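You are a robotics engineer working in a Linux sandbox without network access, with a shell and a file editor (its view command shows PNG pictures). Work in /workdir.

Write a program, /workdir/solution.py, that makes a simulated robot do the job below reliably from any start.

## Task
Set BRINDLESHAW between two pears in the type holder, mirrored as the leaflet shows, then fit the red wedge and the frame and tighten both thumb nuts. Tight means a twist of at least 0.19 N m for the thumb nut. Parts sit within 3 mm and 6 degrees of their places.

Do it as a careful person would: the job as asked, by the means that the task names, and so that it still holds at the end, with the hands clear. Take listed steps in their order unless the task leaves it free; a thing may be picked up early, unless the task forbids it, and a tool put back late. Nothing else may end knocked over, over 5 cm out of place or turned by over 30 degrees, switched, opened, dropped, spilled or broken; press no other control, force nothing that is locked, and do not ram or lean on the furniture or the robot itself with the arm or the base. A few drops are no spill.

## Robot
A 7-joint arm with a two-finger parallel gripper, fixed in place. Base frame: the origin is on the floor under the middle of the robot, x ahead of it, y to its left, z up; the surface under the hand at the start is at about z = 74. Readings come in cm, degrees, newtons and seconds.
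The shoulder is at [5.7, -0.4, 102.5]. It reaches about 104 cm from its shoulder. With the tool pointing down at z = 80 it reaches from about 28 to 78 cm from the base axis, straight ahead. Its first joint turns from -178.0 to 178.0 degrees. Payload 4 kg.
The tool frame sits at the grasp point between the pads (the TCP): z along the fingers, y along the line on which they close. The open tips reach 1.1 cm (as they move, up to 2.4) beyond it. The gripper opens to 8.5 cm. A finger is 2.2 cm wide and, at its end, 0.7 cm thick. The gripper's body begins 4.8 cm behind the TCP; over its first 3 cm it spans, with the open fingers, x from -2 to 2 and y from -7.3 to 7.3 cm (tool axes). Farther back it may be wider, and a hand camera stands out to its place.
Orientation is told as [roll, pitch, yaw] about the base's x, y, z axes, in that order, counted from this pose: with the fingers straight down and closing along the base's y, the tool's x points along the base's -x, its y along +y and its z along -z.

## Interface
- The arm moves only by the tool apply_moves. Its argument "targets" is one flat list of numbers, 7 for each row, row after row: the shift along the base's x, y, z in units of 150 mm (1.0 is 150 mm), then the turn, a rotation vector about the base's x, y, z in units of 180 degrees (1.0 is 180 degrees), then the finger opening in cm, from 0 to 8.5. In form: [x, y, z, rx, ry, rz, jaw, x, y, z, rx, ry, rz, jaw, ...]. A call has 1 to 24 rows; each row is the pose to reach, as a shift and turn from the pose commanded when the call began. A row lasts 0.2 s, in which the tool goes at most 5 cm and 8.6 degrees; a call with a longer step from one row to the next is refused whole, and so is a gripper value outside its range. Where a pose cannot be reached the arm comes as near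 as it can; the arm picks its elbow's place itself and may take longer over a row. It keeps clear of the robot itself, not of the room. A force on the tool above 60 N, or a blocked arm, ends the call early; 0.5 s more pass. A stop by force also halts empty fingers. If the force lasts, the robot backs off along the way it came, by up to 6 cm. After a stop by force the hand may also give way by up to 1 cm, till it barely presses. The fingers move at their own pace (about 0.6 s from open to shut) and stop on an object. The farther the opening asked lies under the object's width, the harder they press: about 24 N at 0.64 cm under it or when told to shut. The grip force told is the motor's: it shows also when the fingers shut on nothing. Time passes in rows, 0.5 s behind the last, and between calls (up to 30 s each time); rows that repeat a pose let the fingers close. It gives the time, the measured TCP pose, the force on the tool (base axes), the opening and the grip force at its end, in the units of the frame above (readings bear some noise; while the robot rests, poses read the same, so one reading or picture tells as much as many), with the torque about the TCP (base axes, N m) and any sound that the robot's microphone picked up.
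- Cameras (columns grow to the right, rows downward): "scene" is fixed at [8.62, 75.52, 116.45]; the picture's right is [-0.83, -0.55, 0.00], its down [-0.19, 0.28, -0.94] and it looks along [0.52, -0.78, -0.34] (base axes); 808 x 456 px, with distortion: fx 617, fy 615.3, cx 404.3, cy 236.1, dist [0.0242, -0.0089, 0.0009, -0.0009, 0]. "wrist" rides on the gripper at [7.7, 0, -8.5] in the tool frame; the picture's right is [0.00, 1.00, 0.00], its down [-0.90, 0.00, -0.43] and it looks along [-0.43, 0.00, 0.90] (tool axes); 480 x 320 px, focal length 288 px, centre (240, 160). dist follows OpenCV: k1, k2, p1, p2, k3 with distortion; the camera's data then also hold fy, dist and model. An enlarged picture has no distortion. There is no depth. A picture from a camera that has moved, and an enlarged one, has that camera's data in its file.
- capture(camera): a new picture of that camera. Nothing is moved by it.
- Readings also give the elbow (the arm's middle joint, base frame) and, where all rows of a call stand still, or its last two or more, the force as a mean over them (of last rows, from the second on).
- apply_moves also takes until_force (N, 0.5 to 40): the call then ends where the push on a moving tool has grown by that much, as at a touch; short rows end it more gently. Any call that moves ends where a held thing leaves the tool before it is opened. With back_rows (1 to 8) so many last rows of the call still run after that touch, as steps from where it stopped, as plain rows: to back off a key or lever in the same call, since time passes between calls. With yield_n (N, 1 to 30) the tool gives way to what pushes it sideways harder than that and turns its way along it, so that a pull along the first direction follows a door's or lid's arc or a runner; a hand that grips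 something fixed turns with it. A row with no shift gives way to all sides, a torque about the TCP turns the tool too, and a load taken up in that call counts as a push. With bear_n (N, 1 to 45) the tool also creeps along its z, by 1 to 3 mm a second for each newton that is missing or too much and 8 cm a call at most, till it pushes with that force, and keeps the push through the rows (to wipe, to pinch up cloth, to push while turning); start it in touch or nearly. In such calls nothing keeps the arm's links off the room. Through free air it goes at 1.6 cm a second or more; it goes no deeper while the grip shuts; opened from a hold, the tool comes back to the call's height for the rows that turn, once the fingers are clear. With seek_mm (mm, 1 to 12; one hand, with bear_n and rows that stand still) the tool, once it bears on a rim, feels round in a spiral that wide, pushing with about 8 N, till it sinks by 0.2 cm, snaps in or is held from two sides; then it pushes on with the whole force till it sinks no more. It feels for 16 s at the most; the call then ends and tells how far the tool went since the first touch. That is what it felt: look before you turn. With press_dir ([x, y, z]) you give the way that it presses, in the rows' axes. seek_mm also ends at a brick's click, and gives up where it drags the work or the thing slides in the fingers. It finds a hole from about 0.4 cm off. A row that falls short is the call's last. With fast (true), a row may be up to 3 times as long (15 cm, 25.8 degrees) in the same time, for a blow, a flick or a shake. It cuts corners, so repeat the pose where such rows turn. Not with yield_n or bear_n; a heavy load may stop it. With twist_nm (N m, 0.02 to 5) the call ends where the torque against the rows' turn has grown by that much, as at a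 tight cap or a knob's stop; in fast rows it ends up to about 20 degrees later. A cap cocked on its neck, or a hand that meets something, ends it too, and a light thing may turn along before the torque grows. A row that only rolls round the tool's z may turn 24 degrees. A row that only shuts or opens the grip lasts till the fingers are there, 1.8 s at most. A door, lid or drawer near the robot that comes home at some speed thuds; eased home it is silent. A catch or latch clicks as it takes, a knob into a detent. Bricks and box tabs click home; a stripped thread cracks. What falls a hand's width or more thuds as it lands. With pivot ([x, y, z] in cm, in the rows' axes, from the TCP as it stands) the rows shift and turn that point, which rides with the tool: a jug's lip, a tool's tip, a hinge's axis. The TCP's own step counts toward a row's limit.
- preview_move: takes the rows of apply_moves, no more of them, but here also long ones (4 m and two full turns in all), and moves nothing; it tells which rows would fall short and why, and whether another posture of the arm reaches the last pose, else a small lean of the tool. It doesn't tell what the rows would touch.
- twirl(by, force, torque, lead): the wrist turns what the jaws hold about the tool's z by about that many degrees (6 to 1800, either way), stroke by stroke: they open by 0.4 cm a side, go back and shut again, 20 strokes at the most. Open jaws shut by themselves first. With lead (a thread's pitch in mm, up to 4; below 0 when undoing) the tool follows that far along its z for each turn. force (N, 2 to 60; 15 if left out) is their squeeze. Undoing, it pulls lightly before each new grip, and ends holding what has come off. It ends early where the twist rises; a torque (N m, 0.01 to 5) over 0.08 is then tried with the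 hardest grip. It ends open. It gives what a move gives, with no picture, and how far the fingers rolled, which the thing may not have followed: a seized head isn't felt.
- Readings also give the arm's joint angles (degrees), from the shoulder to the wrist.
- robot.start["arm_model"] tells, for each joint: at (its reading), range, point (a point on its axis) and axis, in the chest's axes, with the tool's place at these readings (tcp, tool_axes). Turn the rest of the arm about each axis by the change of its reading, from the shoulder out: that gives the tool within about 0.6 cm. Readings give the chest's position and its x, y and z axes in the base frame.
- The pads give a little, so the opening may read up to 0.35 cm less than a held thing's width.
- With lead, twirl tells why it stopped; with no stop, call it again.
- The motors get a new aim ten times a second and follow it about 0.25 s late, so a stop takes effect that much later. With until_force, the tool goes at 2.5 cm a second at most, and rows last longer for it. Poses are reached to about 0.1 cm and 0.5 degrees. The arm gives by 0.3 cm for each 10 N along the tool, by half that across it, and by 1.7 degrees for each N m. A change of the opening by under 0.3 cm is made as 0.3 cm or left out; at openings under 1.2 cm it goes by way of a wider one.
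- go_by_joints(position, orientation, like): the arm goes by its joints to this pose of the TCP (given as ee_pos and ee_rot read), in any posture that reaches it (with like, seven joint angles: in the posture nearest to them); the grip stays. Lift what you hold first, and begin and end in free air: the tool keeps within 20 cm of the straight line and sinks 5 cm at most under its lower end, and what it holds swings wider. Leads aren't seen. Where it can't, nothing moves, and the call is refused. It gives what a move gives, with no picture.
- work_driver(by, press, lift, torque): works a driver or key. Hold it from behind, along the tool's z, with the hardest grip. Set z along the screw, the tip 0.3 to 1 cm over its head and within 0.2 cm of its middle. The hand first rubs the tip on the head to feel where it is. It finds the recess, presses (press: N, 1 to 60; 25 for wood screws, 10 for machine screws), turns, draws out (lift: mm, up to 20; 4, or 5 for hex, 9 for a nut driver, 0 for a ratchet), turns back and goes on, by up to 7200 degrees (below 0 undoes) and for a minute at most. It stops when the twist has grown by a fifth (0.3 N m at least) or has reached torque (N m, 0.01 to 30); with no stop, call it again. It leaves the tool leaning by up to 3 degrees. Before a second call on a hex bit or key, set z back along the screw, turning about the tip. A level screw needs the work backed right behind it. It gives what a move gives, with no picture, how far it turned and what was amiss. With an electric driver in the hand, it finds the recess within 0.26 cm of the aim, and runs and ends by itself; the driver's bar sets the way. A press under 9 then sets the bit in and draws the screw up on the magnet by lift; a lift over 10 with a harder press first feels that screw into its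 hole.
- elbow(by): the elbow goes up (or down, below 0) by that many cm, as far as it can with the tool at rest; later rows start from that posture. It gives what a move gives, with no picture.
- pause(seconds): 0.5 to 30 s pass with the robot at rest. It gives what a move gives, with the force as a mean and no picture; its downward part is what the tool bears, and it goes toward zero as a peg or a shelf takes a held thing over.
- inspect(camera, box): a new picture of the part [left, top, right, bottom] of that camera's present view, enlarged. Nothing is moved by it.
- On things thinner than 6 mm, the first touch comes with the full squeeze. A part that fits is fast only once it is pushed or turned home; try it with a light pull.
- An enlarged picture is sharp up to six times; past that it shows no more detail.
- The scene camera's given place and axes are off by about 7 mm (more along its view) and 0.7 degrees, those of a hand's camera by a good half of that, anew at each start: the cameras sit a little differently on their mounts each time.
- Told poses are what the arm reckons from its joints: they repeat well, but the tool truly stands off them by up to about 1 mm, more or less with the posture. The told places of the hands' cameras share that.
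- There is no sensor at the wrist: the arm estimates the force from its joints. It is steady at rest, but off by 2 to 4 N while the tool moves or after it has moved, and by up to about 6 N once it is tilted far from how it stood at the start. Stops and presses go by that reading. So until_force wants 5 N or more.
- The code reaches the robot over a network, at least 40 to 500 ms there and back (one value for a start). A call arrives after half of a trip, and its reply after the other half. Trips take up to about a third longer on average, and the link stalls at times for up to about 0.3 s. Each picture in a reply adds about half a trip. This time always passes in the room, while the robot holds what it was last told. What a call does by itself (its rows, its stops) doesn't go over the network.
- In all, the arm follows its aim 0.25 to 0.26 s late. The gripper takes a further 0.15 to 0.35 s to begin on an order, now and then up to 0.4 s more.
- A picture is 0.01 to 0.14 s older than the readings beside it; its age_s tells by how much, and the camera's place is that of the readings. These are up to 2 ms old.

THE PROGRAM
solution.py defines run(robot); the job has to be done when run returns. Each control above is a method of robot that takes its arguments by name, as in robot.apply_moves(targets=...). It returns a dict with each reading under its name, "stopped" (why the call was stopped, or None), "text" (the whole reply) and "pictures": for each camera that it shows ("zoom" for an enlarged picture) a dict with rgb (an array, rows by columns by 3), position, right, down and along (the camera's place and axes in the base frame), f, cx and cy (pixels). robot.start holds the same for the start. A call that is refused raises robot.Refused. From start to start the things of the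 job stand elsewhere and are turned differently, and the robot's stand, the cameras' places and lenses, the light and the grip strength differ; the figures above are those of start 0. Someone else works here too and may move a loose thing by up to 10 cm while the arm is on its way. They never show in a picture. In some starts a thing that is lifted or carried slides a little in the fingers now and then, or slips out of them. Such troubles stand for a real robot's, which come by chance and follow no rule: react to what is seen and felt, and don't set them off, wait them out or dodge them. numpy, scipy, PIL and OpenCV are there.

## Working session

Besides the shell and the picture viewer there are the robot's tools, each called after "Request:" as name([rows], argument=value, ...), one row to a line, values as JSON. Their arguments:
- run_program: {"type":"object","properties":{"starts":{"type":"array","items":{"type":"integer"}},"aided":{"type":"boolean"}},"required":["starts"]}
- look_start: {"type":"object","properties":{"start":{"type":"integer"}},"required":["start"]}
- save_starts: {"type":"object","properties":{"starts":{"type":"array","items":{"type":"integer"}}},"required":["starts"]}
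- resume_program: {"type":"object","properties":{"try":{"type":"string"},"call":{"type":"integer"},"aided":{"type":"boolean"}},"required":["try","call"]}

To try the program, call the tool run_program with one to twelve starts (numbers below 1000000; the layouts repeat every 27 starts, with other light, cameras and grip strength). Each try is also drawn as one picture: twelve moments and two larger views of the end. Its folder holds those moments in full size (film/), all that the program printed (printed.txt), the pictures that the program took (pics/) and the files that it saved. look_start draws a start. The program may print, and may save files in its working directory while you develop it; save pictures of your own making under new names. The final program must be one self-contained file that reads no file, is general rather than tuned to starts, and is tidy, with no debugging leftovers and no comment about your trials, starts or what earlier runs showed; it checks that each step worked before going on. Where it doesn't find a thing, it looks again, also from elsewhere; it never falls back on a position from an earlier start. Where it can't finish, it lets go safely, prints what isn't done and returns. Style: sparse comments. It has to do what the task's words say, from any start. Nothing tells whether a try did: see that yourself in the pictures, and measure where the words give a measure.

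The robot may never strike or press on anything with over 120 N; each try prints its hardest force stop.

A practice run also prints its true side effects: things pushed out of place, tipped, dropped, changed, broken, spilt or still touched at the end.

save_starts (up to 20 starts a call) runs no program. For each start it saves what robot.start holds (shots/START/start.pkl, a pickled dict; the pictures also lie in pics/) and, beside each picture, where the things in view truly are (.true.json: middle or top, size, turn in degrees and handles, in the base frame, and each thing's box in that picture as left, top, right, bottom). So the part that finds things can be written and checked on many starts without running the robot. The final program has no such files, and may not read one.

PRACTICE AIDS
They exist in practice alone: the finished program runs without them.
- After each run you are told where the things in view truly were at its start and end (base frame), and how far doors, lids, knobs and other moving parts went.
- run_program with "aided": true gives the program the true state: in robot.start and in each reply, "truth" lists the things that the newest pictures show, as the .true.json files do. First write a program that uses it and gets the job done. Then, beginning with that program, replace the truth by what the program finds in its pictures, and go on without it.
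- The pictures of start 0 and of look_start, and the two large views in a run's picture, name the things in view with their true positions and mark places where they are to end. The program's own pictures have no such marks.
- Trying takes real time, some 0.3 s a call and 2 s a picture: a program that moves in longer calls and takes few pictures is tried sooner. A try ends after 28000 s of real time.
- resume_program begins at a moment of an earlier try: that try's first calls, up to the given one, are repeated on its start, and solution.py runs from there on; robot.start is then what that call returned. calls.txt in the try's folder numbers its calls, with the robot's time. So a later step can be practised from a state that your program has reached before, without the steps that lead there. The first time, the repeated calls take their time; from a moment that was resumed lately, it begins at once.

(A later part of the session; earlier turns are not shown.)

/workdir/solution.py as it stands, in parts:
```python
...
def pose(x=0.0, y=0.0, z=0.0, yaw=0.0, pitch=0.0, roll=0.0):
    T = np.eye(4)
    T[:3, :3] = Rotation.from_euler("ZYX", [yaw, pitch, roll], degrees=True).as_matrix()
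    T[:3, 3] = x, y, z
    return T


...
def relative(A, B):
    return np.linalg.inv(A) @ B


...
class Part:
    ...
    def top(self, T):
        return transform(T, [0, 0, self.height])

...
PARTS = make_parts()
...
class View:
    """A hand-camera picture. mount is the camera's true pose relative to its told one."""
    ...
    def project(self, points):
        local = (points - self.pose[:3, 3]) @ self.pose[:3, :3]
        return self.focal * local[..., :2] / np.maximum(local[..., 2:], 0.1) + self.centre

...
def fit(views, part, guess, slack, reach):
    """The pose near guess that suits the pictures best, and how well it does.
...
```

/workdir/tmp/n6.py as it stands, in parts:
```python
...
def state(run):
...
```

Request:
run_program(starts=[107,108,109,110,111,112], aided=false)

```text
start 107: the program ran to its end; ended at 1067 s after 430 calls; force stops 0; side effects: none; picture: runs/052_start107/film.png
truly, at the start (base frame, cm): pear ornament middle [53.6, 26.5, 75.6], turned 123.0 degrees; letter b type middle [60.9, 23.1, 75.6], turned 31.0 degrees; letter r type middle [45.1, -41.1, 75.6], turned -78.0 degrees; letter i type middle [48.2, 24.5, 75.6], turned -74.0 degrees; letter n type middle [53.4, -50.8, 75.6], turned 118.0 degrees; letter d type middle [50.2, 19.2, 75.6], turned -72.0 degrees; letter l type middle [46.5, -46.6, 75.6], turned -175.0 degrees; letter e type middle [52.0, -45.3, 75.6], turned -70.0 degrees; letter s type middle [55.5, 21.1, 75.6], turned -61.0 degrees; letter h type middle [57.0, 33.8, 75.6], turned -81.0 degrees; letter a type middle [46.3, 29.9, 75.6], turned -156.0 degrees; letter w type middle [51.6, 31.8, 75.6], turned -83.0 degrees; pear ornament middle [47.9, -52.2, 75.6], turned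 -72.0 degrees; locking wedge middle [41.0, -48.0, 75.4], turned 14.0 degrees; locking frame middle [61.5, -6.7, 75.7], turned -89.0 degrees; thumb nut middle [69.9, 1.9, 74.5], turned -152.0 degrees
truly, at the end (base frame, cm): pear ornament middle [51.5, -1.5, 77.2], turned -90.0 degrees; letter b type middle [51.5, -18.3, 77.2], turned -90.0 degrees; letter r type middle [51.5, -16.7, 77.2], turned -90.0 degrees; letter i type middle [51.5, -15.4, 77.2], turned -90.0 degrees; letter n type middle [51.5, -14.2, 77.2], turned -90.0 degrees; letter d type middle [51.5, -12.7, 77.2], turned -90.0 degrees; letter l type middle [51.5, -11.3, 77.2], turned -90.0 degrees; letter e type middle [51.5, -9.9, 77.2], turned -90.0 degrees; letter s type middle [51.5, -8.4, 77.2], turned -90.0 degrees; letter h type middle [51.5, -6.9, 77.2], turned -90.0 degrees; letter a type middle [51.5, -5.3, 77.2], turned -90.0 degrees; letter w type middle [51.5, -3.3, 77.2], turned -90.0 degrees; pear ornament middle [51.5, -19.8, 77.2], turned -90.0 degrees; locking wedge middle [51.5, -0.3, 77.0], turned 90.0 degrees; locking frame middle [51.6, -10.1, 76.9], turned -90.0 degrees; thumb nut middle [51.5, -24.0, 77.7], turned -33.0 degrees
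Done: the line is set and wedged, the frame is on and both nuts are tight.

start 108: the program ran to its end; ended at 1325 s after 443 calls; force stops 0; side effects: none; picture: runs/052_start108/film.png
truly, at the start (base frame, cm): pear ornament middle [52.7, 29.6, 75.6], turned 128.0 degrees; letter b type middle [60.2, 26.8, 75.6], turned 36.0 degrees; letter r type middle [51.1, -34.3, 75.6], turned -104.0 degrees; letter i type middle [47.5, 27.2, 75.6], turned -69.0 degrees; letter n type middle [54.5, -46.6, 75.6], turned 93.0 degrees; letter d type middle [49.9, 22.0, 75.6], turned -68.0 degrees; letter l type middle [50.0, -39.9, 75.6], turned 160.0 degrees; letter e type middle [55.6, -41.0, 75.6], turned -96.0 degrees; letter s type middle [55.1, 24.4, 75.6], turned -56.0 degrees; letter h type middle [55.4, 37.1, 75.6], turned -76.0 degrees; letter a type middle [45.1, 32.3, 75.6], turned -152.0 degrees; letter w type middle [50.3, 34.7, 75.6], turned -78.0 degrees; pear ornament middle [48.9, -45.5, 75.6], turned -97.0 degrees; locking wedge middle [44.4, -38.8, 75.4], turned -12.0 degrees; locking frame middle [66.0, -9.1, 75.7], turned -89.0 degrees; thumb nut middle [75.7, 3.1, 74.5], turned -82.0 degrees
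truly, at the end (base frame, cm): pear ornament middle [56.5, -14.8, 77.2], turned -90.0 degrees; letter b type middle [56.5, -13.3, 77.2], turned -90.0 degrees; letter r type middle [56.5, -11.6, 77.2], turned -90.0 degrees; letter i type middle [56.5, -10.4, 77.2], turned -90.0 degrees; letter n type middle [56.5, -9.2, 77.2], turned -90.0 degrees; letter d type middle [56.5, -7.7, 77.2], turned -90.0 degrees; letter l type middle [56.5, -6.2, 77.2], turned -90.0 degrees; letter e type middle [56.5, -4.8, 77.2], turned -90.0 degrees; letter s type middle [56.5, -3.3, 77.2], turned -90.0 degrees; letter h type middle [56.5, -1.8, 77.2], turned -90.0 degrees; letter a type middle [56.5, -0.2, 77.2], turned -90.0 degrees; letter w type middle [56.5, 1.7, 77.2], turned -90.0 degrees; pear ornament middle [56.5, 3.6, 77.2], turned -90.0 degrees; locking wedge middle [56.5, 4.9, 77.0], turned -90.0 degrees; locking frame middle [56.5, -5.1, 76.9], turned -90.0 degrees; thumb nut middle [56.5, -19.0, 77.7], turned 147.0 degrees
Done: the line is set and wedged, the frame is on and both nuts are tight.

start 109: the program ran to its end; ended at 1564 s after 720 calls; force stops 0; side effects: none; picture: runs/052_start109/film.png
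truly, at the start (base frame, cm): pear ornament middle [55.2, 13.3, 75.6], turned 113.0 degrees; letter b type middle [61.8, 8.7, 75.6], turned 21.0 degrees; letter r type middle [54.0, -50.1, 75.6], turned -126.0 degrees; letter i type middle [49.6, 12.4, 75.6], turned -84.0 degrees; letter n type middle [52.6, -62.7, 75.6], turned 71.0 degrees; letter d type middle [50.5, 6.8, 75.6], turned -83.0 degrees; letter l type middle [50.9, -54.8, 75.6], turned 138.0 degrees; letter e type middle [55.7, -57.9, 75.6], turned -117.0 degrees; letter s type middle [56.2, 7.7, 75.6], turned -71.0 degrees; letter h type middle [59.8, 19.9, 75.6], turned -91.0 degrees; letter a type middle [48.6, 18.0, 75.6], turned -167.0 degrees; letter w type middle [54.2, 19.0, 75.6], turned -93.0 degrees; pear ornament middle [47.8, -59.6, 75.6], turned -119.0 degrees; locking wedge middle [46.1, -51.7, 75.4], turned -33.0 degrees; locking frame middle [63.0, -21.8, 75.7], turned -94.0 degrees; thumb nut middle [69.4, -8.1, 74.5], turned -103.0 degrees
truly, at the end (base frame, cm): pear ornament middle [51.5, -29.8, 77.2], turned -90.0 degrees; letter b type middle [51.5, -28.3, 77.2], turned -90.0 degrees; letter r type middle [51.5, -26.7, 77.2], turned -90.0 degrees; letter i type middle [51.5, -25.4, 77.2], turned -90.0 degrees; letter n type middle [51.5, -24.2, 77.2], turned -90.0 degrees; letter d type middle [51.5, -22.6, 77.2], turned -90.0 degrees; letter l type middle [51.5, -21.2, 77.2], turned -90.0 degrees; letter e type middle [51.5, -19.8, 77.2], turned -90.0 degrees; letter s type middle [51.5, -18.3, 77.2], turned -90.0 degrees; letter h type middle [51.5, -16.8, 77.2], turned -90.0 degrees; letter a type middle [51.5, -15.2, 77.2], turned -90.0 degrees; letter w type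 middle [51.5, -13.2, 77.2], turned -90.0 degrees; pear ornament middle [51.5, -11.4, 77.2], turned -90.0 degrees; locking wedge middle [51.5, -10.2, 77.0], turned -90.0 degrees; locking frame middle [51.6, -20.1, 76.9], turned -90.0 degrees; thumb nut middle [51.5, -34.0, 77.7], turned -95.0 degrees
Trying again: R left the fingers
Trying again: E left the fingers
Trying again: E left the fingers
Trying again: S left the fingers
Trying again: S left the fingers
Trying again: W left the fingers
Trying again: nut left the fingers
Done: the line is set and wedged, the frame is on and both nuts are tight.

start 110: the program ran to its end; ended at 1120 s after 428 calls; force stops 0; side effects: none; picture: runs/052_start110/film.png
truly, at the start (base frame, cm): pear ornament middle [59.0, 24.9, 75.6], turned 78.0 degrees; letter b type middle [61.7, 17.3, 75.6], turned -14.0 degrees; letter r type middle [48.3, -34.0, 75.6], turned -105.0 degrees; letter i type middle [53.8, 27.4, 75.6], turned -120.0 degrees; letter n type middle [51.3, -46.4, 75.6], turned 91.0 degrees; letter d type middle [51.4, 22.2, 75.6], turned -118.0 degrees; letter l type middle [47.0, -39.6, 75.6], turned 159.0 degrees; letter e type middle [52.6, -40.9, 75.6], turned -97.0 degrees; letter s type middle [56.5, 19.8, 75.6], turned -106.0 degrees; letter h type middle [66.6, 27.7, 75.6], turned -126.0 degrees; letter a type middle [56.3, 32.5, 75.6], turned 158.0 degrees; letter w type middle [61.4, 30.1, 75.6], turned -128.0 degrees; pear ornament middle [45.8, -45.2, 75.6], turned -99.0 degrees; locking wedge middle [41.5, -38.3, 75.4], turned -13.0 degrees; locking frame middle [61.1, -8.1, 75.7], turned -92.0 degrees; thumb nut middle [69.7, 0.2, 74.5], turned -44.0 degrees
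truly, at the end (base frame, cm): pear ornament middle [51.5, -19.7, 77.2], turned -90.0 degrees; letter b type middle [51.5, -18.2, 77.2], turned -90.0 degrees; letter r type middle [51.5, -16.6, 77.2], turned -90.0 degrees; letter i type middle [51.5, -15.4, 77.2], turned -90.0 degrees; letter n type middle [51.5, -14.2, 77.2], turned -90.0 degrees; letter d type middle [51.5, -12.6, 77.2], turned -90.0 degrees; letter l type middle [51.5, -11.2, 77.2], turned -90.0 degrees; letter e type middle [51.5, -9.8, 77.2], turned -90.0 degrees; letter s type middle [51.5, -8.3, 77.2], turned -90.0 degrees; letter h type middle [51.5, -6.8, 77.2], turned -90.0 degrees; letter a type middle [51.5, -5.2, 77.2], turned -90.0 degrees; letter w type middle [51.5, -3.2, 77.2], turned -90.0 degrees; pear ornament middle [51.5, -1.4, 77.2], turned -90.0 degrees; locking wedge middle [51.5, -0.1, 77.0], turned -90.0 degrees; locking frame middle [51.5, -10.0, 76.9], turned -90.0 degrees; thumb nut middle [51.5, -24.0, 77.7], turned 24.0 degrees
Done: the line is set and wedged, the frame is on and both nuts are tight.

start 111: the program ran to its end; ended at 1443 s after 659 calls; force stops 0; side effects: none; picture: runs/052_start111/film.png
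truly, at the start (base frame, cm): pear ornament middle [61.8, 25.1, 75.6], turned 99.0 degrees; letter b type middle [67.1, 19.1, 75.6], turned 7.0 degrees; letter r type middle [58.2, -38.8, 75.6], turned -97.0 degrees; letter i type middle [56.1, 25.5, 75.6], turned -98.0 degrees; letter n type middle [62.9, -50.7, 75.6], turned 99.0 degrees; letter d type middle [55.7, 19.8, 75.6], turned -96.0 degrees; letter l type middle [57.7, -44.5, 75.6], turned 167.0 degrees; letter e type middle [63.4, -45.0, 75.6], turned -89.0 degrees; letter s type middle [61.4, 19.4, 75.6], turned -84.0 degrees; letter h type middle [67.9, 30.4, 75.6], turned -105.0 degrees; letter a type middle [56.5, 31.2, 75.6], turned 180.0 degrees; letter w type middle [62.2, 30.8, 75.6], turned -107.0 degrees; pear ornament middle [57.3, -50.2, 75.6], turned -91.0 degrees; locking wedge middle [52.0, -44.0, 75.4], turned -5.0 degrees; locking frame middle [67.6, -11.6, 75.7], turned -94.0 degrees; thumb nut middle [78.0, -3.6, 74.5], turned -153.0 degrees
truly, at the end (base frame, cm): pear ornament middle [56.5, -19.8, 77.2], turned -90.0 degrees; letter b type middle [56.5, -18.3, 77.2], turned -90.0 degrees; letter r type middle [56.5, -16.7, 77.2], turned -90.0 degrees; letter i type middle [56.5, -15.5, 77.2], turned -90.0 degrees; letter n type middle [56.5, -14.3, 77.2], turned -90.0 degrees; letter d type middle [56.5, -12.8, 77.2], turned -90.0 degrees; letter l type middle [56.5, -11.3, 77.2], turned -90.0 degrees; letter e type middle [56.5, -9.9, 77.2], turned -90.0 degrees; letter s type middle [56.5, -8.4, 77.2], turned -90.0 degrees; letter h type middle [56.5, -6.9, 77.2], turned -90.0 degrees; letter a type middle [56.5, -5.3, 77.2], turned -90.0 degrees; letter w type middle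 [56.5, -3.4, 77.2], turned -90.0 degrees; pear ornament middle [56.5, -1.6, 77.2], turned -90.0 degrees; locking wedge middle [56.5, -0.3, 77.0], turned -90.0 degrees; locking frame middle [56.5, -10.0, 76.9], turned -90.0 degrees; thumb nut middle [56.5, -24.0, 77.7], turned 4.0 degrees
Done: the line is set and wedged, the frame is on and both nuts are tight.

start 112: the program ran to its end; ended at 1155 s after 464 calls; force stops 0; side effects: none; picture: runs/052_start112/film.png
truly, at the start (base frame, cm): pear ornament middle [58.3, 34.1, 75.6], turned 137.0 degrees; letter b type middle [66.2, 32.6, 75.6], turned 45.0 degrees; letter r type middle [56.2, -29.2, 75.6], turned -130.0 degrees; letter i type middle [53.5, 30.9, 75.6], turned -60.0 degrees; letter n type middle [53.9, -41.7, 75.6], turned 67.0 degrees; letter d type middle [56.7, 26.2, 75.6], turned -58.0 degrees; letter l type middle [52.8, -33.7, 75.6], turned 134.0 degrees; letter e type middle [57.3, -37.2, 75.6], turned -121.0 degrees; letter s type middle [61.5, 29.4, 75.6], turned -46.0 degrees; letter h type middle [59.8, 42.1, 75.6], turned -67.0 degrees; letter a type middle [50.3, 35.7, 75.6], turned -142.0 degrees; letter w type middle [55.1, 38.9, 75.6], turned -69.0 degrees; pear ornament middle [49.3, -38.3, 75.6], turned -123.0 degrees; locking wedge middle [48.2, -30.3, 75.4], turned -37.0 degrees; locking frame middle [68.9, 1.0, 75.7], turned -91.0 degrees; thumb nut middle [76.4, 18.8, 74.5], turned -169.0 degrees
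truly, at the end (base frame, cm): pear ornament middle [56.5, 8.6, 77.2], turned -90.0 degrees; letter b type middle [56.5, -8.3, 77.2], turned -90.0 degrees; letter r type middle [56.5, -6.7, 77.2], turned -90.0 degrees; letter i type middle [56.5, -5.4, 77.2], turned -90.0 degrees; letter n type middle [56.5, -4.1, 77.2], turned -90.0 degrees; letter d type middle [56.5, -2.6, 77.2], turned -90.0 degrees; letter l type middle [56.5, -1.2, 77.2], turned -90.0 degrees; letter e type middle [56.5, 0.2, 77.2], turned -90.0 degrees; letter s type middle [56.5, 1.7, 77.2], turned -90.0 degrees; letter h type middle [56.5, 3.2, 77.2], turned -90.0 degrees; letter a type middle [56.5, 4.8, 77.2], turned -90.0 degrees; letter w type middle [56.5, 6.8, 77.2], turned -90.0 degrees; pear ornament middle [56.5, -9.7, 77.2], turned -90.0 degrees; locking wedge middle [56.5, 9.9, 77.0], turned -90.0 degrees; locking frame middle [56.5, 0.0, 76.9], turned -90.0 degrees; thumb nut middle [56.5, -14.0, 77.7], turned -18.0 degrees
Trying again: R left the fingers
Done: the line is set and wedged, the frame is on and both nuts are tight.
```

```bash
cd /workdir && ls runs/052_start107/film; cat > tmp/ends.py <<'EOF'
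import sys,glob,cv2,numpy as np
rows=[]
for run in sorted(glob.glob(f'runs/{sys.argv[1]}_start*')):
    im=cv2.imread(run+'/film.png')
    last=sorted(glob.glob(run+'/film/*.png'))[-1]
    a=cv2.imread(last); a=cv2.resize(a,(640,360),interpolation=cv2.INTER_AREA)
    cv2.putText(a,run.split('/')[1],(3,350),0,0.6,(0,255,255),2); rows.append(a)
while len(rows)%2: rows.append(np.zeros_like(rows[0]))
cv2.imwrite('tmp/a.png',np.vstack([np.hstack(rows[i:i+2]) for i in range(0,len(rows),2)]))
EOF
python3 tmp/ends.py 052
```

```text
00_0s.png
01_41s.png
02_65s.png
03_118s.png
04_169s.png
05_210s.png
06_292s.png
07_365s.png
08_507s.png
09_813s.png
10_926s.png
11_1067s.png
```

View /workdir/tmp/a.png

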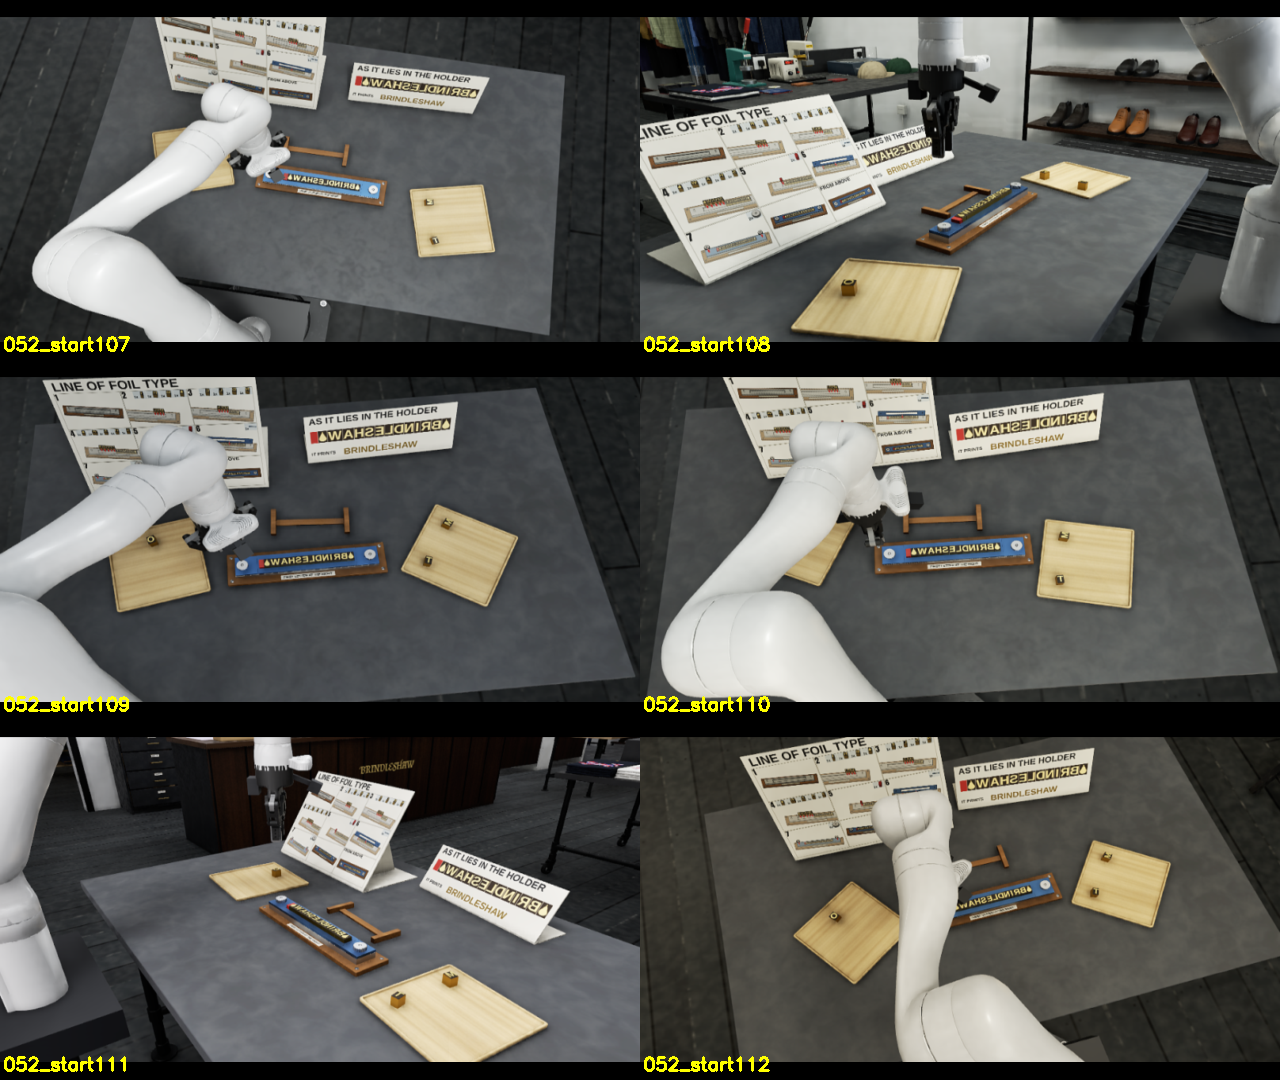

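Request:
run_program(starts=[113,114,115,116,117,130], aided=false)

```text
start 113: the program ran to its end; ended at 1136 s after 467 calls; force stops 0; side effects: none; picture: runs/053_start113/film.png
truly, at the start (base frame, cm): pear ornament middle [52.7, 33.5, 75.6], turned 85.0 degrees; letter b type middle [56.4, 26.3, 75.6], turned -7.0 degrees; letter r type middle [59.4, -30.7, 75.6], turned -85.0 degrees; letter i type middle [47.3, 35.3, 75.6], turned -112.0 degrees; letter n type middle [66.6, -41.3, 75.6], turned 111.0 degrees; letter d type middle [45.5, 29.9, 75.6], turned -111.0 degrees; letter l type middle [60.2, -36.4, 75.6], turned 179.0 degrees; letter e type middle [65.8, -35.6, 75.6], turned -77.0 degrees; letter s type middle [51.0, 28.1, 75.6], turned -99.0 degrees; letter h type middle [59.9, 37.2, 75.6], turned -119.0 degrees; letter a type middle [49.1, 40.7, 75.6], turned 165.0 degrees; letter w type middle [54.5, 38.9, 75.6], turned -121.0 degrees; pear ornament middle [60.9, -42.0, 75.6], turned -79.0 degrees; locking wedge middle [54.5, -37.1, 75.4], turned 7.0 degrees; locking frame middle [67.4, 2.1, 75.7], turned -81.0 degrees; thumb nut middle [76.6, 17.3, 74.5], turned 22.0 degrees
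truly, at the end (base frame, cm): pear ornament middle [56.5, -9.7, 77.2], turned -90.0 degrees; letter b type middle [56.5, -8.3, 77.2], turned -90.0 degrees; letter r type middle [56.5, -6.7, 77.2], turned -90.0 degrees; letter i type middle [56.5, -5.4, 77.2], turned -90.0 degrees; letter n type middle [56.5, -4.2, 77.2], turned -90.0 degrees; letter d type middle [56.5, -2.7, 77.2], turned -90.0 degrees; letter l type middle [56.5, -1.2, 77.2], turned -90.0 degrees; letter e type middle [56.5, 0.1, 77.2], turned -90.0 degrees; letter s type middle [56.5, 1.6, 77.2], turned -90.0 degrees; letter h type middle [56.5, 3.1, 77.2], turned -90.0 degrees; letter a type middle [56.5, 4.7, 77.2], turned -90.0 degrees; letter w type middle [56.5, 6.7, 77.2], turned -90.0 degrees; pear ornament middle [56.5, 8.5, 77.2], turned -90.0 degrees; locking wedge middle [56.5, 9.7, 77.0], turned 90.0 degrees; locking frame middle [56.5, -0.1, 76.9], turned -90.0 degrees; thumb nut middle [56.5, -14.0, 77.7], turned 167.0 degrees
Done: the line is set and wedged, the frame is on and both nuts are tight.

start 114: the program ran to its end; ended at 1350 s after 556 calls; force stops 0; side effects: none; picture: runs/053_start114/film.png
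truly, at the start (base frame, cm): pear ornament middle [54.7, 21.4, 75.6], turned 83.0 degrees; letter b type middle [58.0, 14.1, 75.6], turned -10.0 degrees; letter r type middle [48.9, -43.2, 75.6], turned -56.0 degrees; letter i type middle [49.4, 23.4, 75.6], turned -115.0 degrees; letter n type middle [60.2, -49.0, 75.6], turned 140.0 degrees; letter d type middle [47.4, 18.1, 75.6], turned -113.0 degrees; letter l type middle [52.3, -47.8, 75.6], turned -152.0 degrees; letter e type middle [56.9, -44.4, 75.6], turned -48.0 degrees; letter s type middle [52.7, 16.1, 75.6], turned -101.0 degrees; letter h type middle [62.0, 24.8, 75.6], turned -122.0 degrees; letter a type middle [51.4, 28.8, 75.6], turned 163.0 degrees; letter w type middle [56.7, 26.8, 75.6], turned -124.0 degrees; pear ornament middle [55.6, -52.4, 75.6], turned -50.0 degrees; locking wedge middle [47.7, -51.2, 75.4], turned 36.0 degrees; locking frame middle [63.1, -13.1, 75.7], turned -94.0 degrees; thumb nut middle [70.0, -0.4, 74.5], turned -111.0 degrees
truly, at the end (base frame, cm): pear ornament middle [51.5, -19.8, 77.2], turned -90.0 degrees; letter b type middle [51.5, -18.3, 77.2], turned -90.0 degrees; letter r type middle [51.5, -16.7, 77.2], turned -90.0 degrees; letter i type middle [51.5, -15.5, 77.2], turned -90.0 degrees; letter n type middle [51.5, -14.3, 77.2], turned -90.0 degrees; letter d type middle [51.5, -12.7, 77.2], turned -90.0 degrees; letter l type middle [51.5, -11.3, 77.2], turned -90.0 degrees; letter e type middle [51.5, -9.9, 77.2], turned -90.0 degrees; letter s type middle [51.5, -8.4, 77.2], turned -90.0 degrees; letter h type middle [51.5, -6.9, 77.2], turned -89.0 degrees; letter a type middle [51.5, -5.3, 77.2], turned -89.0 degrees; letter w type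 middle [51.5, -3.4, 77.2], turned -89.0 degrees; pear ornament middle [51.5, -1.5, 77.2], turned -89.0 degrees; locking wedge middle [51.5, -0.3, 77.0], turned 91.0 degrees; locking frame middle [51.5, -10.0, 76.9], turned -90.0 degrees; thumb nut middle [51.5, -24.0, 77.7], turned 17.0 degrees
Trying again: L left the fingers
Trying again: H left the fingers
Trying again: the fingers met something on their way to H
Trying again: the fingers met something on their way to H
Trying again: nut left the fingers
Done: the line is set and wedged, the frame is on and both nuts are tight.

start 115: the program ran to its end; ended at 1751 s after 711 calls; force stops 0; side effects: none; picture: runs/053_start115/film.png
truly, at the start (base frame, cm): pear ornament middle [57.9, 29.5, 75.6], turned 121.0 degrees; letter b type middle [65.1, 25.8, 75.6], turned 29.0 degrees; letter r type middle [66.3, -33.9, 75.6], turned -92.0 degrees; letter i type middle [52.5, 27.7, 75.6], turned -76.0 degrees; letter n type middle [72.1, -45.3, 75.6], turned 104.0 degrees; letter d type middle [54.2, 22.3, 75.6], turned -75.0 degrees; letter l type middle [66.3, -39.6, 75.6], turned 172.0 degrees; letter e type middle [72.0, -39.6, 75.6], turned -84.0 degrees; letter s type middle [59.7, 24.1, 75.6], turned -63.0 degrees; letter h type middle [61.6, 36.7, 75.6], turned -83.0 degrees; letter a type middle [50.7, 33.2, 75.6], turned -159.0 degrees; letter w type middle [56.2, 34.9, 75.6], turned -85.0 degrees; pear ornament middle [66.4, -45.3, 75.6], turned -86.0 degrees; locking wedge middle [60.6, -39.6, 75.4], turned 0.0 degrees; locking frame middle [70.9, -10.7, 75.7], turned -89.0 degrees; thumb nut middle [71.8, 9.0, 74.5], turned -65.0 degrees
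truly, at the end (base frame, cm): pear ornament middle [61.5, -14.8, 77.2], turned -90.0 degrees; letter b type middle [61.5, -13.3, 77.2], turned -90.0 degrees; letter r type middle [61.5, -11.7, 77.2], turned -90.0 degrees; letter i type middle [61.5, -10.4, 77.2], turned -90.0 degrees; letter n type middle [61.5, -9.2, 77.2], turned -90.0 degrees; letter d type middle [61.5, -7.7, 77.2], turned -90.0 degrees; letter l type middle [61.5, -6.2, 77.2], turned -90.0 degrees; letter e type middle [61.5, -4.8, 77.2], turned -90.0 degrees; letter s type middle [61.5, -3.3, 77.2], turned -90.0 degrees; letter h type middle [61.5, -1.8, 77.2], turned -90.0 degrees; letter a type middle [61.5, -0.2, 77.2], turned -90.0 degrees; letter w type middle [61.5, 1.7, 77.2], turned -90.0 degrees; pear ornament middle [61.5, 3.5, 77.2], turned -90.0 degrees; locking wedge middle [61.5, 4.8, 77.0], turned 90.0 degrees; locking frame middle [61.5, -5.1, 76.9], turned -90.0 degrees; thumb nut middle [61.5, -19.0, 77.7], turned 127.0 degrees
Trying again: L left the fingers
Trying again: E left the fingers
Trying again: E left the fingers
Trying again: E left the fingers
Trying again: E left the fingers
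Trying again: nut left the fingers
Done: the line is set and wedged, the frame is on and both nuts are tight.

start 116: the program ran to its end; ended at 1212 s after 465 calls; force stops 0; side effects: none; picture: runs/053_start116/film.png
truly, at the start (base frame, cm): pear ornament middle [46.7, 24.9, 75.6], turned 100.0 degrees; letter b type middle [52.1, 18.9, 75.6], turned 8.0 degrees; letter r type middle [51.1, -31.4, 75.6], turned -113.0 degrees; letter i type middle [41.0, 25.1, 75.6], turned -97.0 degrees; letter n type middle [52.5, -44.1, 75.6], turned 84.0 degrees; letter d type middle [40.7, 19.4, 75.6], turned -95.0 degrees; letter l type middle [49.2, -36.8, 75.6], turned 151.0 degrees; letter e type middle [54.5, -38.8, 75.6], turned -104.0 degrees; letter s type middle [46.4, 19.2, 75.6], turned -83.0 degrees; letter h type middle [52.6, 30.3, 75.6], turned -104.0 degrees; letter a type middle [41.2, 30.8, 75.6], turned -179.0 degrees; letter w type middle [46.9, 30.5, 75.6], turned -106.0 degrees; pear ornament middle [47.2, -42.1, 75.6], turned -106.0 degrees; locking wedge middle [43.8, -34.8, 75.4], turned -21.0 degrees; locking frame middle [64.0, 0.0, 75.7], turned -92.0 degrees; thumb nut middle [72.6, 10.2, 74.5], turned -90.0 degrees
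truly, at the end (base frame, cm): pear ornament middle [51.5, -14.7, 77.2], turned -90.0 degrees; letter b type middle [51.5, -13.3, 77.2], turned -90.0 degrees; letter r type middle [51.5, -11.7, 77.2], turned -91.0 degrees; letter i type middle [51.5, -10.4, 77.2], turned -91.0 degrees; letter n type middle [51.5, -9.2, 77.2], turned -90.0 degrees; letter d type middle [51.5, -7.6, 77.2], turned -90.0 degrees; letter l type middle [51.5, -6.2, 77.2], turned -90.0 degrees; letter e type middle [51.5, -4.8, 77.2], turned -90.0 degrees; letter s type middle [51.5, -3.3, 77.2], turned -90.0 degrees; letter h type middle [51.5, -1.7, 77.2], turned -90.0 degrees; letter a type middle [51.5, -0.2, 77.2], turned -90.0 degrees; letter w type middle [51.5, 1.8, 77.2], turned -90.0 degrees; pear ornament middle [51.5, 3.6, 77.2], turned -90.0 degrees; locking wedge middle [51.5, 4.9, 77.0], turned -90.0 degrees; locking frame middle [51.5, -5.0, 76.9], turned -90.0 degrees; thumb nut middle [51.5, -19.0, 77.7], turned -144.0 degrees
Done: the line is set and wedged, the frame is on and both nuts are tight.

start 117: the program ran to its end; ended at 1109 s after 465 calls; force stops 0; side effects: none; picture: runs/053_start117/film.png
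truly, at the start (base frame, cm): pear ornament middle [62.3, 30.1, 75.6], turned 92.0 degrees; letter r type middle [48.9, -36.7, 75.6], turned -119.0 degrees; letter i type middle [56.7, 31.3, 75.6], turned -106.0 degrees; letter n type middle [48.8, -49.5, 75.6], turned 77.0 degrees; letter d type middle [55.6, 25.7, 75.6], turned -104.0 degrees; letter l type middle [46.3, -41.8, 75.6], turned 145.0 degrees; letter e type middle [51.4, -44.4, 75.6], turned -111.0 degrees; letter s type middle [61.2, 24.5, 75.6], turned -92.0 degrees; letter h type middle [69.0, 34.6, 75.6], turned -112.0 degrees; letter a type middle [57.9, 36.9, 75.6], turned 172.0 degrees; letter w type middle [63.4, 35.7, 75.6], turned -114.0 degrees; pear ornament middle [43.8, -46.9, 75.6], turned -113.0 degrees; locking wedge middle [41.2, -39.3, 75.4], turned -27.0 degrees; locking frame middle [62.5, -2.7, 75.7], turned -93.0 degrees; thumb nut middle [72.4, 6.2, 74.5], turned 8.0 degrees; thumb nut middle [76.9, -16.3, 74.5], turned -67.0 degrees
truly, at the end (base frame, cm): pear ornament middle [51.5, 3.6, 77.2], turned -90.0 degrees; letter b type middle [51.5, -13.3, 77.2], turned -90.0 degrees; letter r type middle [51.5, -11.7, 77.2], turned -90.0 degrees; letter i type middle [51.5, -10.5, 77.2], turned -90.0 degrees; letter n type middle [51.5, -9.2, 77.2], turned -90.0 degrees; letter d type middle [51.5, -7.7, 77.2], turned -90.0 degrees; letter l type middle [51.5, -6.2, 77.2], turned -90.0 degrees; letter e type middle [51.5, -4.8, 77.2], turned -90.0 degrees; letter s type middle [51.5, -3.3, 77.2], turned -90.0 degrees; letter h type middle [51.5, -1.8, 77.2], turned -90.0 degrees; letter a type middle [51.5, -0.2, 77.2], turned -90.0 degrees; letter w type middle [51.5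, 1.7, 77.2], turned -90.0 degrees; pear ornament middle [51.5, -14.8, 77.2], turned -90.0 degrees; locking wedge middle [51.5, 4.9, 77.0], turned -90.0 degrees; locking frame middle [51.6, -5.0, 76.9], turned -90.0 degrees; thumb nut middle [51.5, -19.0, 77.7], turned -133.0 degrees
Done: the line is set and wedged, the frame is on and both nuts are tight.

start 130: the program ran to its end; ended at 1330 s after 618 calls; force stops 0; side effects: none; picture: runs/053_start130/film.png
truly, at the start (base frame, cm): pear ornament middle [45.5, 26.4, 75.6], turned 131.0 degrees; letter b type middle [53.2, 24.0, 75.6], turned 39.0 degrees; letter r type middle [57.9, -41.6, 75.6], turned -87.0 degrees; letter i type middle [40.5, 23.7, 75.6], turned -66.0 degrees; letter n type middle [64.6, -52.5, 75.6], turned 109.0 degrees; letter d type middle [43.1, 18.7, 75.6], turned -65.0 degrees; letter l type middle [58.4, -47.3, 75.6], turned 177.0 degrees; letter e type middle [64.1, -46.8, 75.6], turned -79.0 degrees; letter s type middle [48.1, 21.3, 75.6], turned -53.0 degrees; letter h type middle [47.9, 34.1, 75.6], turned -73.0 degrees; letter a type middle [37.8, 28.8, 75.6], turned -149.0 degrees; letter w type middle [42.8, 31.4, 75.6], turned -75.0 degrees; pear ornament middle [58.9, -53.0, 75.6], turned -81.0 degrees; locking wedge middle [52.7, -47.8, 75.4], turned 5.0 degrees; locking frame middle [62.3, -10.2, 75.7], turned -86.0 degrees; thumb nut middle [71.4, -6.3, 74.5], turned -89.0 degrees
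truly, at the end (base frame, cm): pear ornament middle [51.5, -19.8, 77.2], turned -90.0 degrees; letter b type middle [51.5, -18.3, 77.2], turned -90.0 degrees; letter r type middle [51.5, -16.7, 77.2], turned -90.0 degrees; letter i type middle [51.5, -15.4, 77.2], turned -90.0 degrees; letter n type middle [51.5, -14.2, 77.2], turned -90.0 degrees; letter d type middle [51.5, -12.7, 77.2], turned -90.0 degrees; letter l type middle [51.5, -11.3, 77.2], turned -90.0 degrees; letter e type middle [51.5, -9.9, 77.2], turned -90.0 degrees; letter s type middle [51.5, -8.4, 77.2], turned -90.0 degrees; letter h type middle [51.5, -6.9, 77.2], turned -90.0 degrees; letter a type middle [51.5, -5.3, 77.2], turned -90.0 degrees; letter w type middle [51.5, -3.3, 77.2], turned -90.0 degrees; pear ornament middle [51.5, -1.5, 77.2], turned -90.0 degrees; locking wedge middle [51.5, -0.2, 77.0], turned 90.0 degrees; locking frame middle [51.6, -10.0, 76.9], turned -90.0 degrees; thumb nut middle [51.5, -24.0, 77.7], turned 125.0 degrees
Trying again: L left the fingers
Trying again: nut left the fingers
Done: the line is set and wedged, the frame is on and both nuts are tight.
```

```bash
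cd /workdir && python3 tmp/ends.py 053 && cat > tmp/nuts.py <<'EOF'
from n6 import *
nut=PARTS['nut']; tiles=[]
for run in sorted(glob.glob('runs/05[23]_start*')):
    r=run.split('/')[1]
    mount,tint,holder,q=state(r)
    fs=sorted(glob.glob(run+'/pics/*_zoom.png'),key=lambda f:int(f.split('/')[-1].split('_')[0]))
    out={}
    for f in fs[::-1][:25]:
        d=json.load(open(f[:-4]+'.json')); d['rgb']=cv2.imread(f)[:,:,::-1]; v=View(d,mount,tint)
        for side in (1,-1):
            seat=holder@pose(side*14,0,0.6)
            if side not in out and np.abs(v.project(nut.top(seat))-[240,160]).max()<50 and v.focal>700:
                T,q=fit([v],nut,seat,(0.1,0.1,0.5,0,1,1),0.4)
                out[side]=(np.round(relative(seat,T)[:3,3]*10,1),round(q,2))
                if side==-1:
                    im=cv2.resize(cv2.imread(f),(300,200),interpolation=cv2.INTER_AREA); cv2.putText(im,r,(3,15),0,0.5,(0,255,255),1); tiles.append(im)
    print(r,out)
cv2.imwrite('tmp/b.png',np.vstack([np.hstack(tiles[i:i+4]) for i in range(0,12,4)]))
EOF
python3 tmp/nuts.py; cmp solution.py runs/053_start130/solution.py && cmp solution.py runs/052_start107/solution.py && echo same; cat runs/05[23]_start*/printed.txt | sed 's/Trying again: .* left the fingers/slip/' | sort | uniq -c; grep -c "left the fingers" runs/05[23]_start*/printed.txt; grep -n "open(\|DBG\|truth" solution.py
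```

```text
052_start107 {-1: (array([0. , 0.2, 0.4]), np.float64(0.77)), 1: (array([0.4, 0.3, 0.3]), np.float64(0.8))}
052_start108 {-1: (array([0. , 0.4, 0.6]), np.float64(0.8)), 1: (array([0.6, 0.1, 0.5]), np.float64(0.85))}
052_start109 {-1: (array([ 0.3, -0.1,  0.6]), np.float64(0.95)), 1: (array([0.4, 0.1, 0.5]), np.float64(0.95))}
052_start110 {-1: (array([-0.2,  0.3,  0.5]), np.float64(0.96)), 1: (array([ 0.2, -0.2,  0.5]), np.float64(0.75))}
052_start111 {-1: (array([-1.5, -0.3,  1.6]), np.float64(0.95)), 1: (array([-4.7, -2.4,  1.4]), np.float64(0.89))}
052_start112 {-1: (array([-0.2,  0.1,  0.7]), np.float64(0.85)), 1: (array([0.2, 0.2, 0.8]), np.float64(0.8))}
053_start113 {-1: (array([-0.1,  0.1,  0.2]), np.float64(0.73)), 1: (array([-0.2,  0.2,  0.2]), np.float64(0.76))}
053_start114 {-1: (array([-0.4,  0.2,  0.1]), np.float64(0.8)), 1: (array([ 0.2,  0.1, -0.1]), np.float64(0.9))}
053_start115 {-1: (array([-0.3,  0.1,  0.2]), np.float64(0.75)), 1: (array([0.2, 0.3, 0.3]), np.float64(0.75))}
053_start116 {-1: (array([0. , 0.1, 0.6]), np.float64(0.82)), 1: (array([ 0.4, -0. ,  0.4]), np.float64(0.73))}
053_start117 {-1: (array([ 0. , -0.1,  0.3]), np.float64(0.97)), 1: (array([ 0.1, -0.1,  0.2]), np.float64(0.96))}
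053_start130 {}
same
     12 Done: the line is set and wedged, the frame is on and both nuts are tight.
      2 Trying again: the fingers met something on their way to H
     19 slip
runs/052_start107/printed.txt:0
runs/052_start108/printed.txt:0
runs/052_start109/printed.txt:7
runs/052_start110/printed.txt:0
runs/052_start111/printed.txt:0
runs/052_start112/printed.txt:1
runs/053_start113/printed.txt:0
runs/053_start114/printed.txt:3
runs/053_start115/printed.txt:6
runs/053_start116/printed.txt:0
runs/053_start117/printed.txt:0
runs/053_start130/printed.txt:2
Traceback (most recent call last):
  File "/workdir/tmp/nuts.py", line 18, in <module>
    cv2.imwrite('tmp/b.png',np.vstack([np.hstack(tiles[i:i+4]) for i in range(0,12,4)]))
                            ~~~~~~~~~^^^^^^^^^^^^^^^^^^^^^^^^^^^^^^^^^^^^^^^^^^^^^^^^^^
    return _nx.concatenate(arrs, 0, dtype=dtype, casting=casting)
           ~~~~~~~~~~~~~~~^^^^^^^^^^^^^^^^^^^^^^^^^^^^^^^^^^^^^^^
ValueError: all the input array dimensions except for the concatenation axis must match exactly, but along dimension 1, the array at index 0 has size 1200 and the array at index 2 has size 900
```

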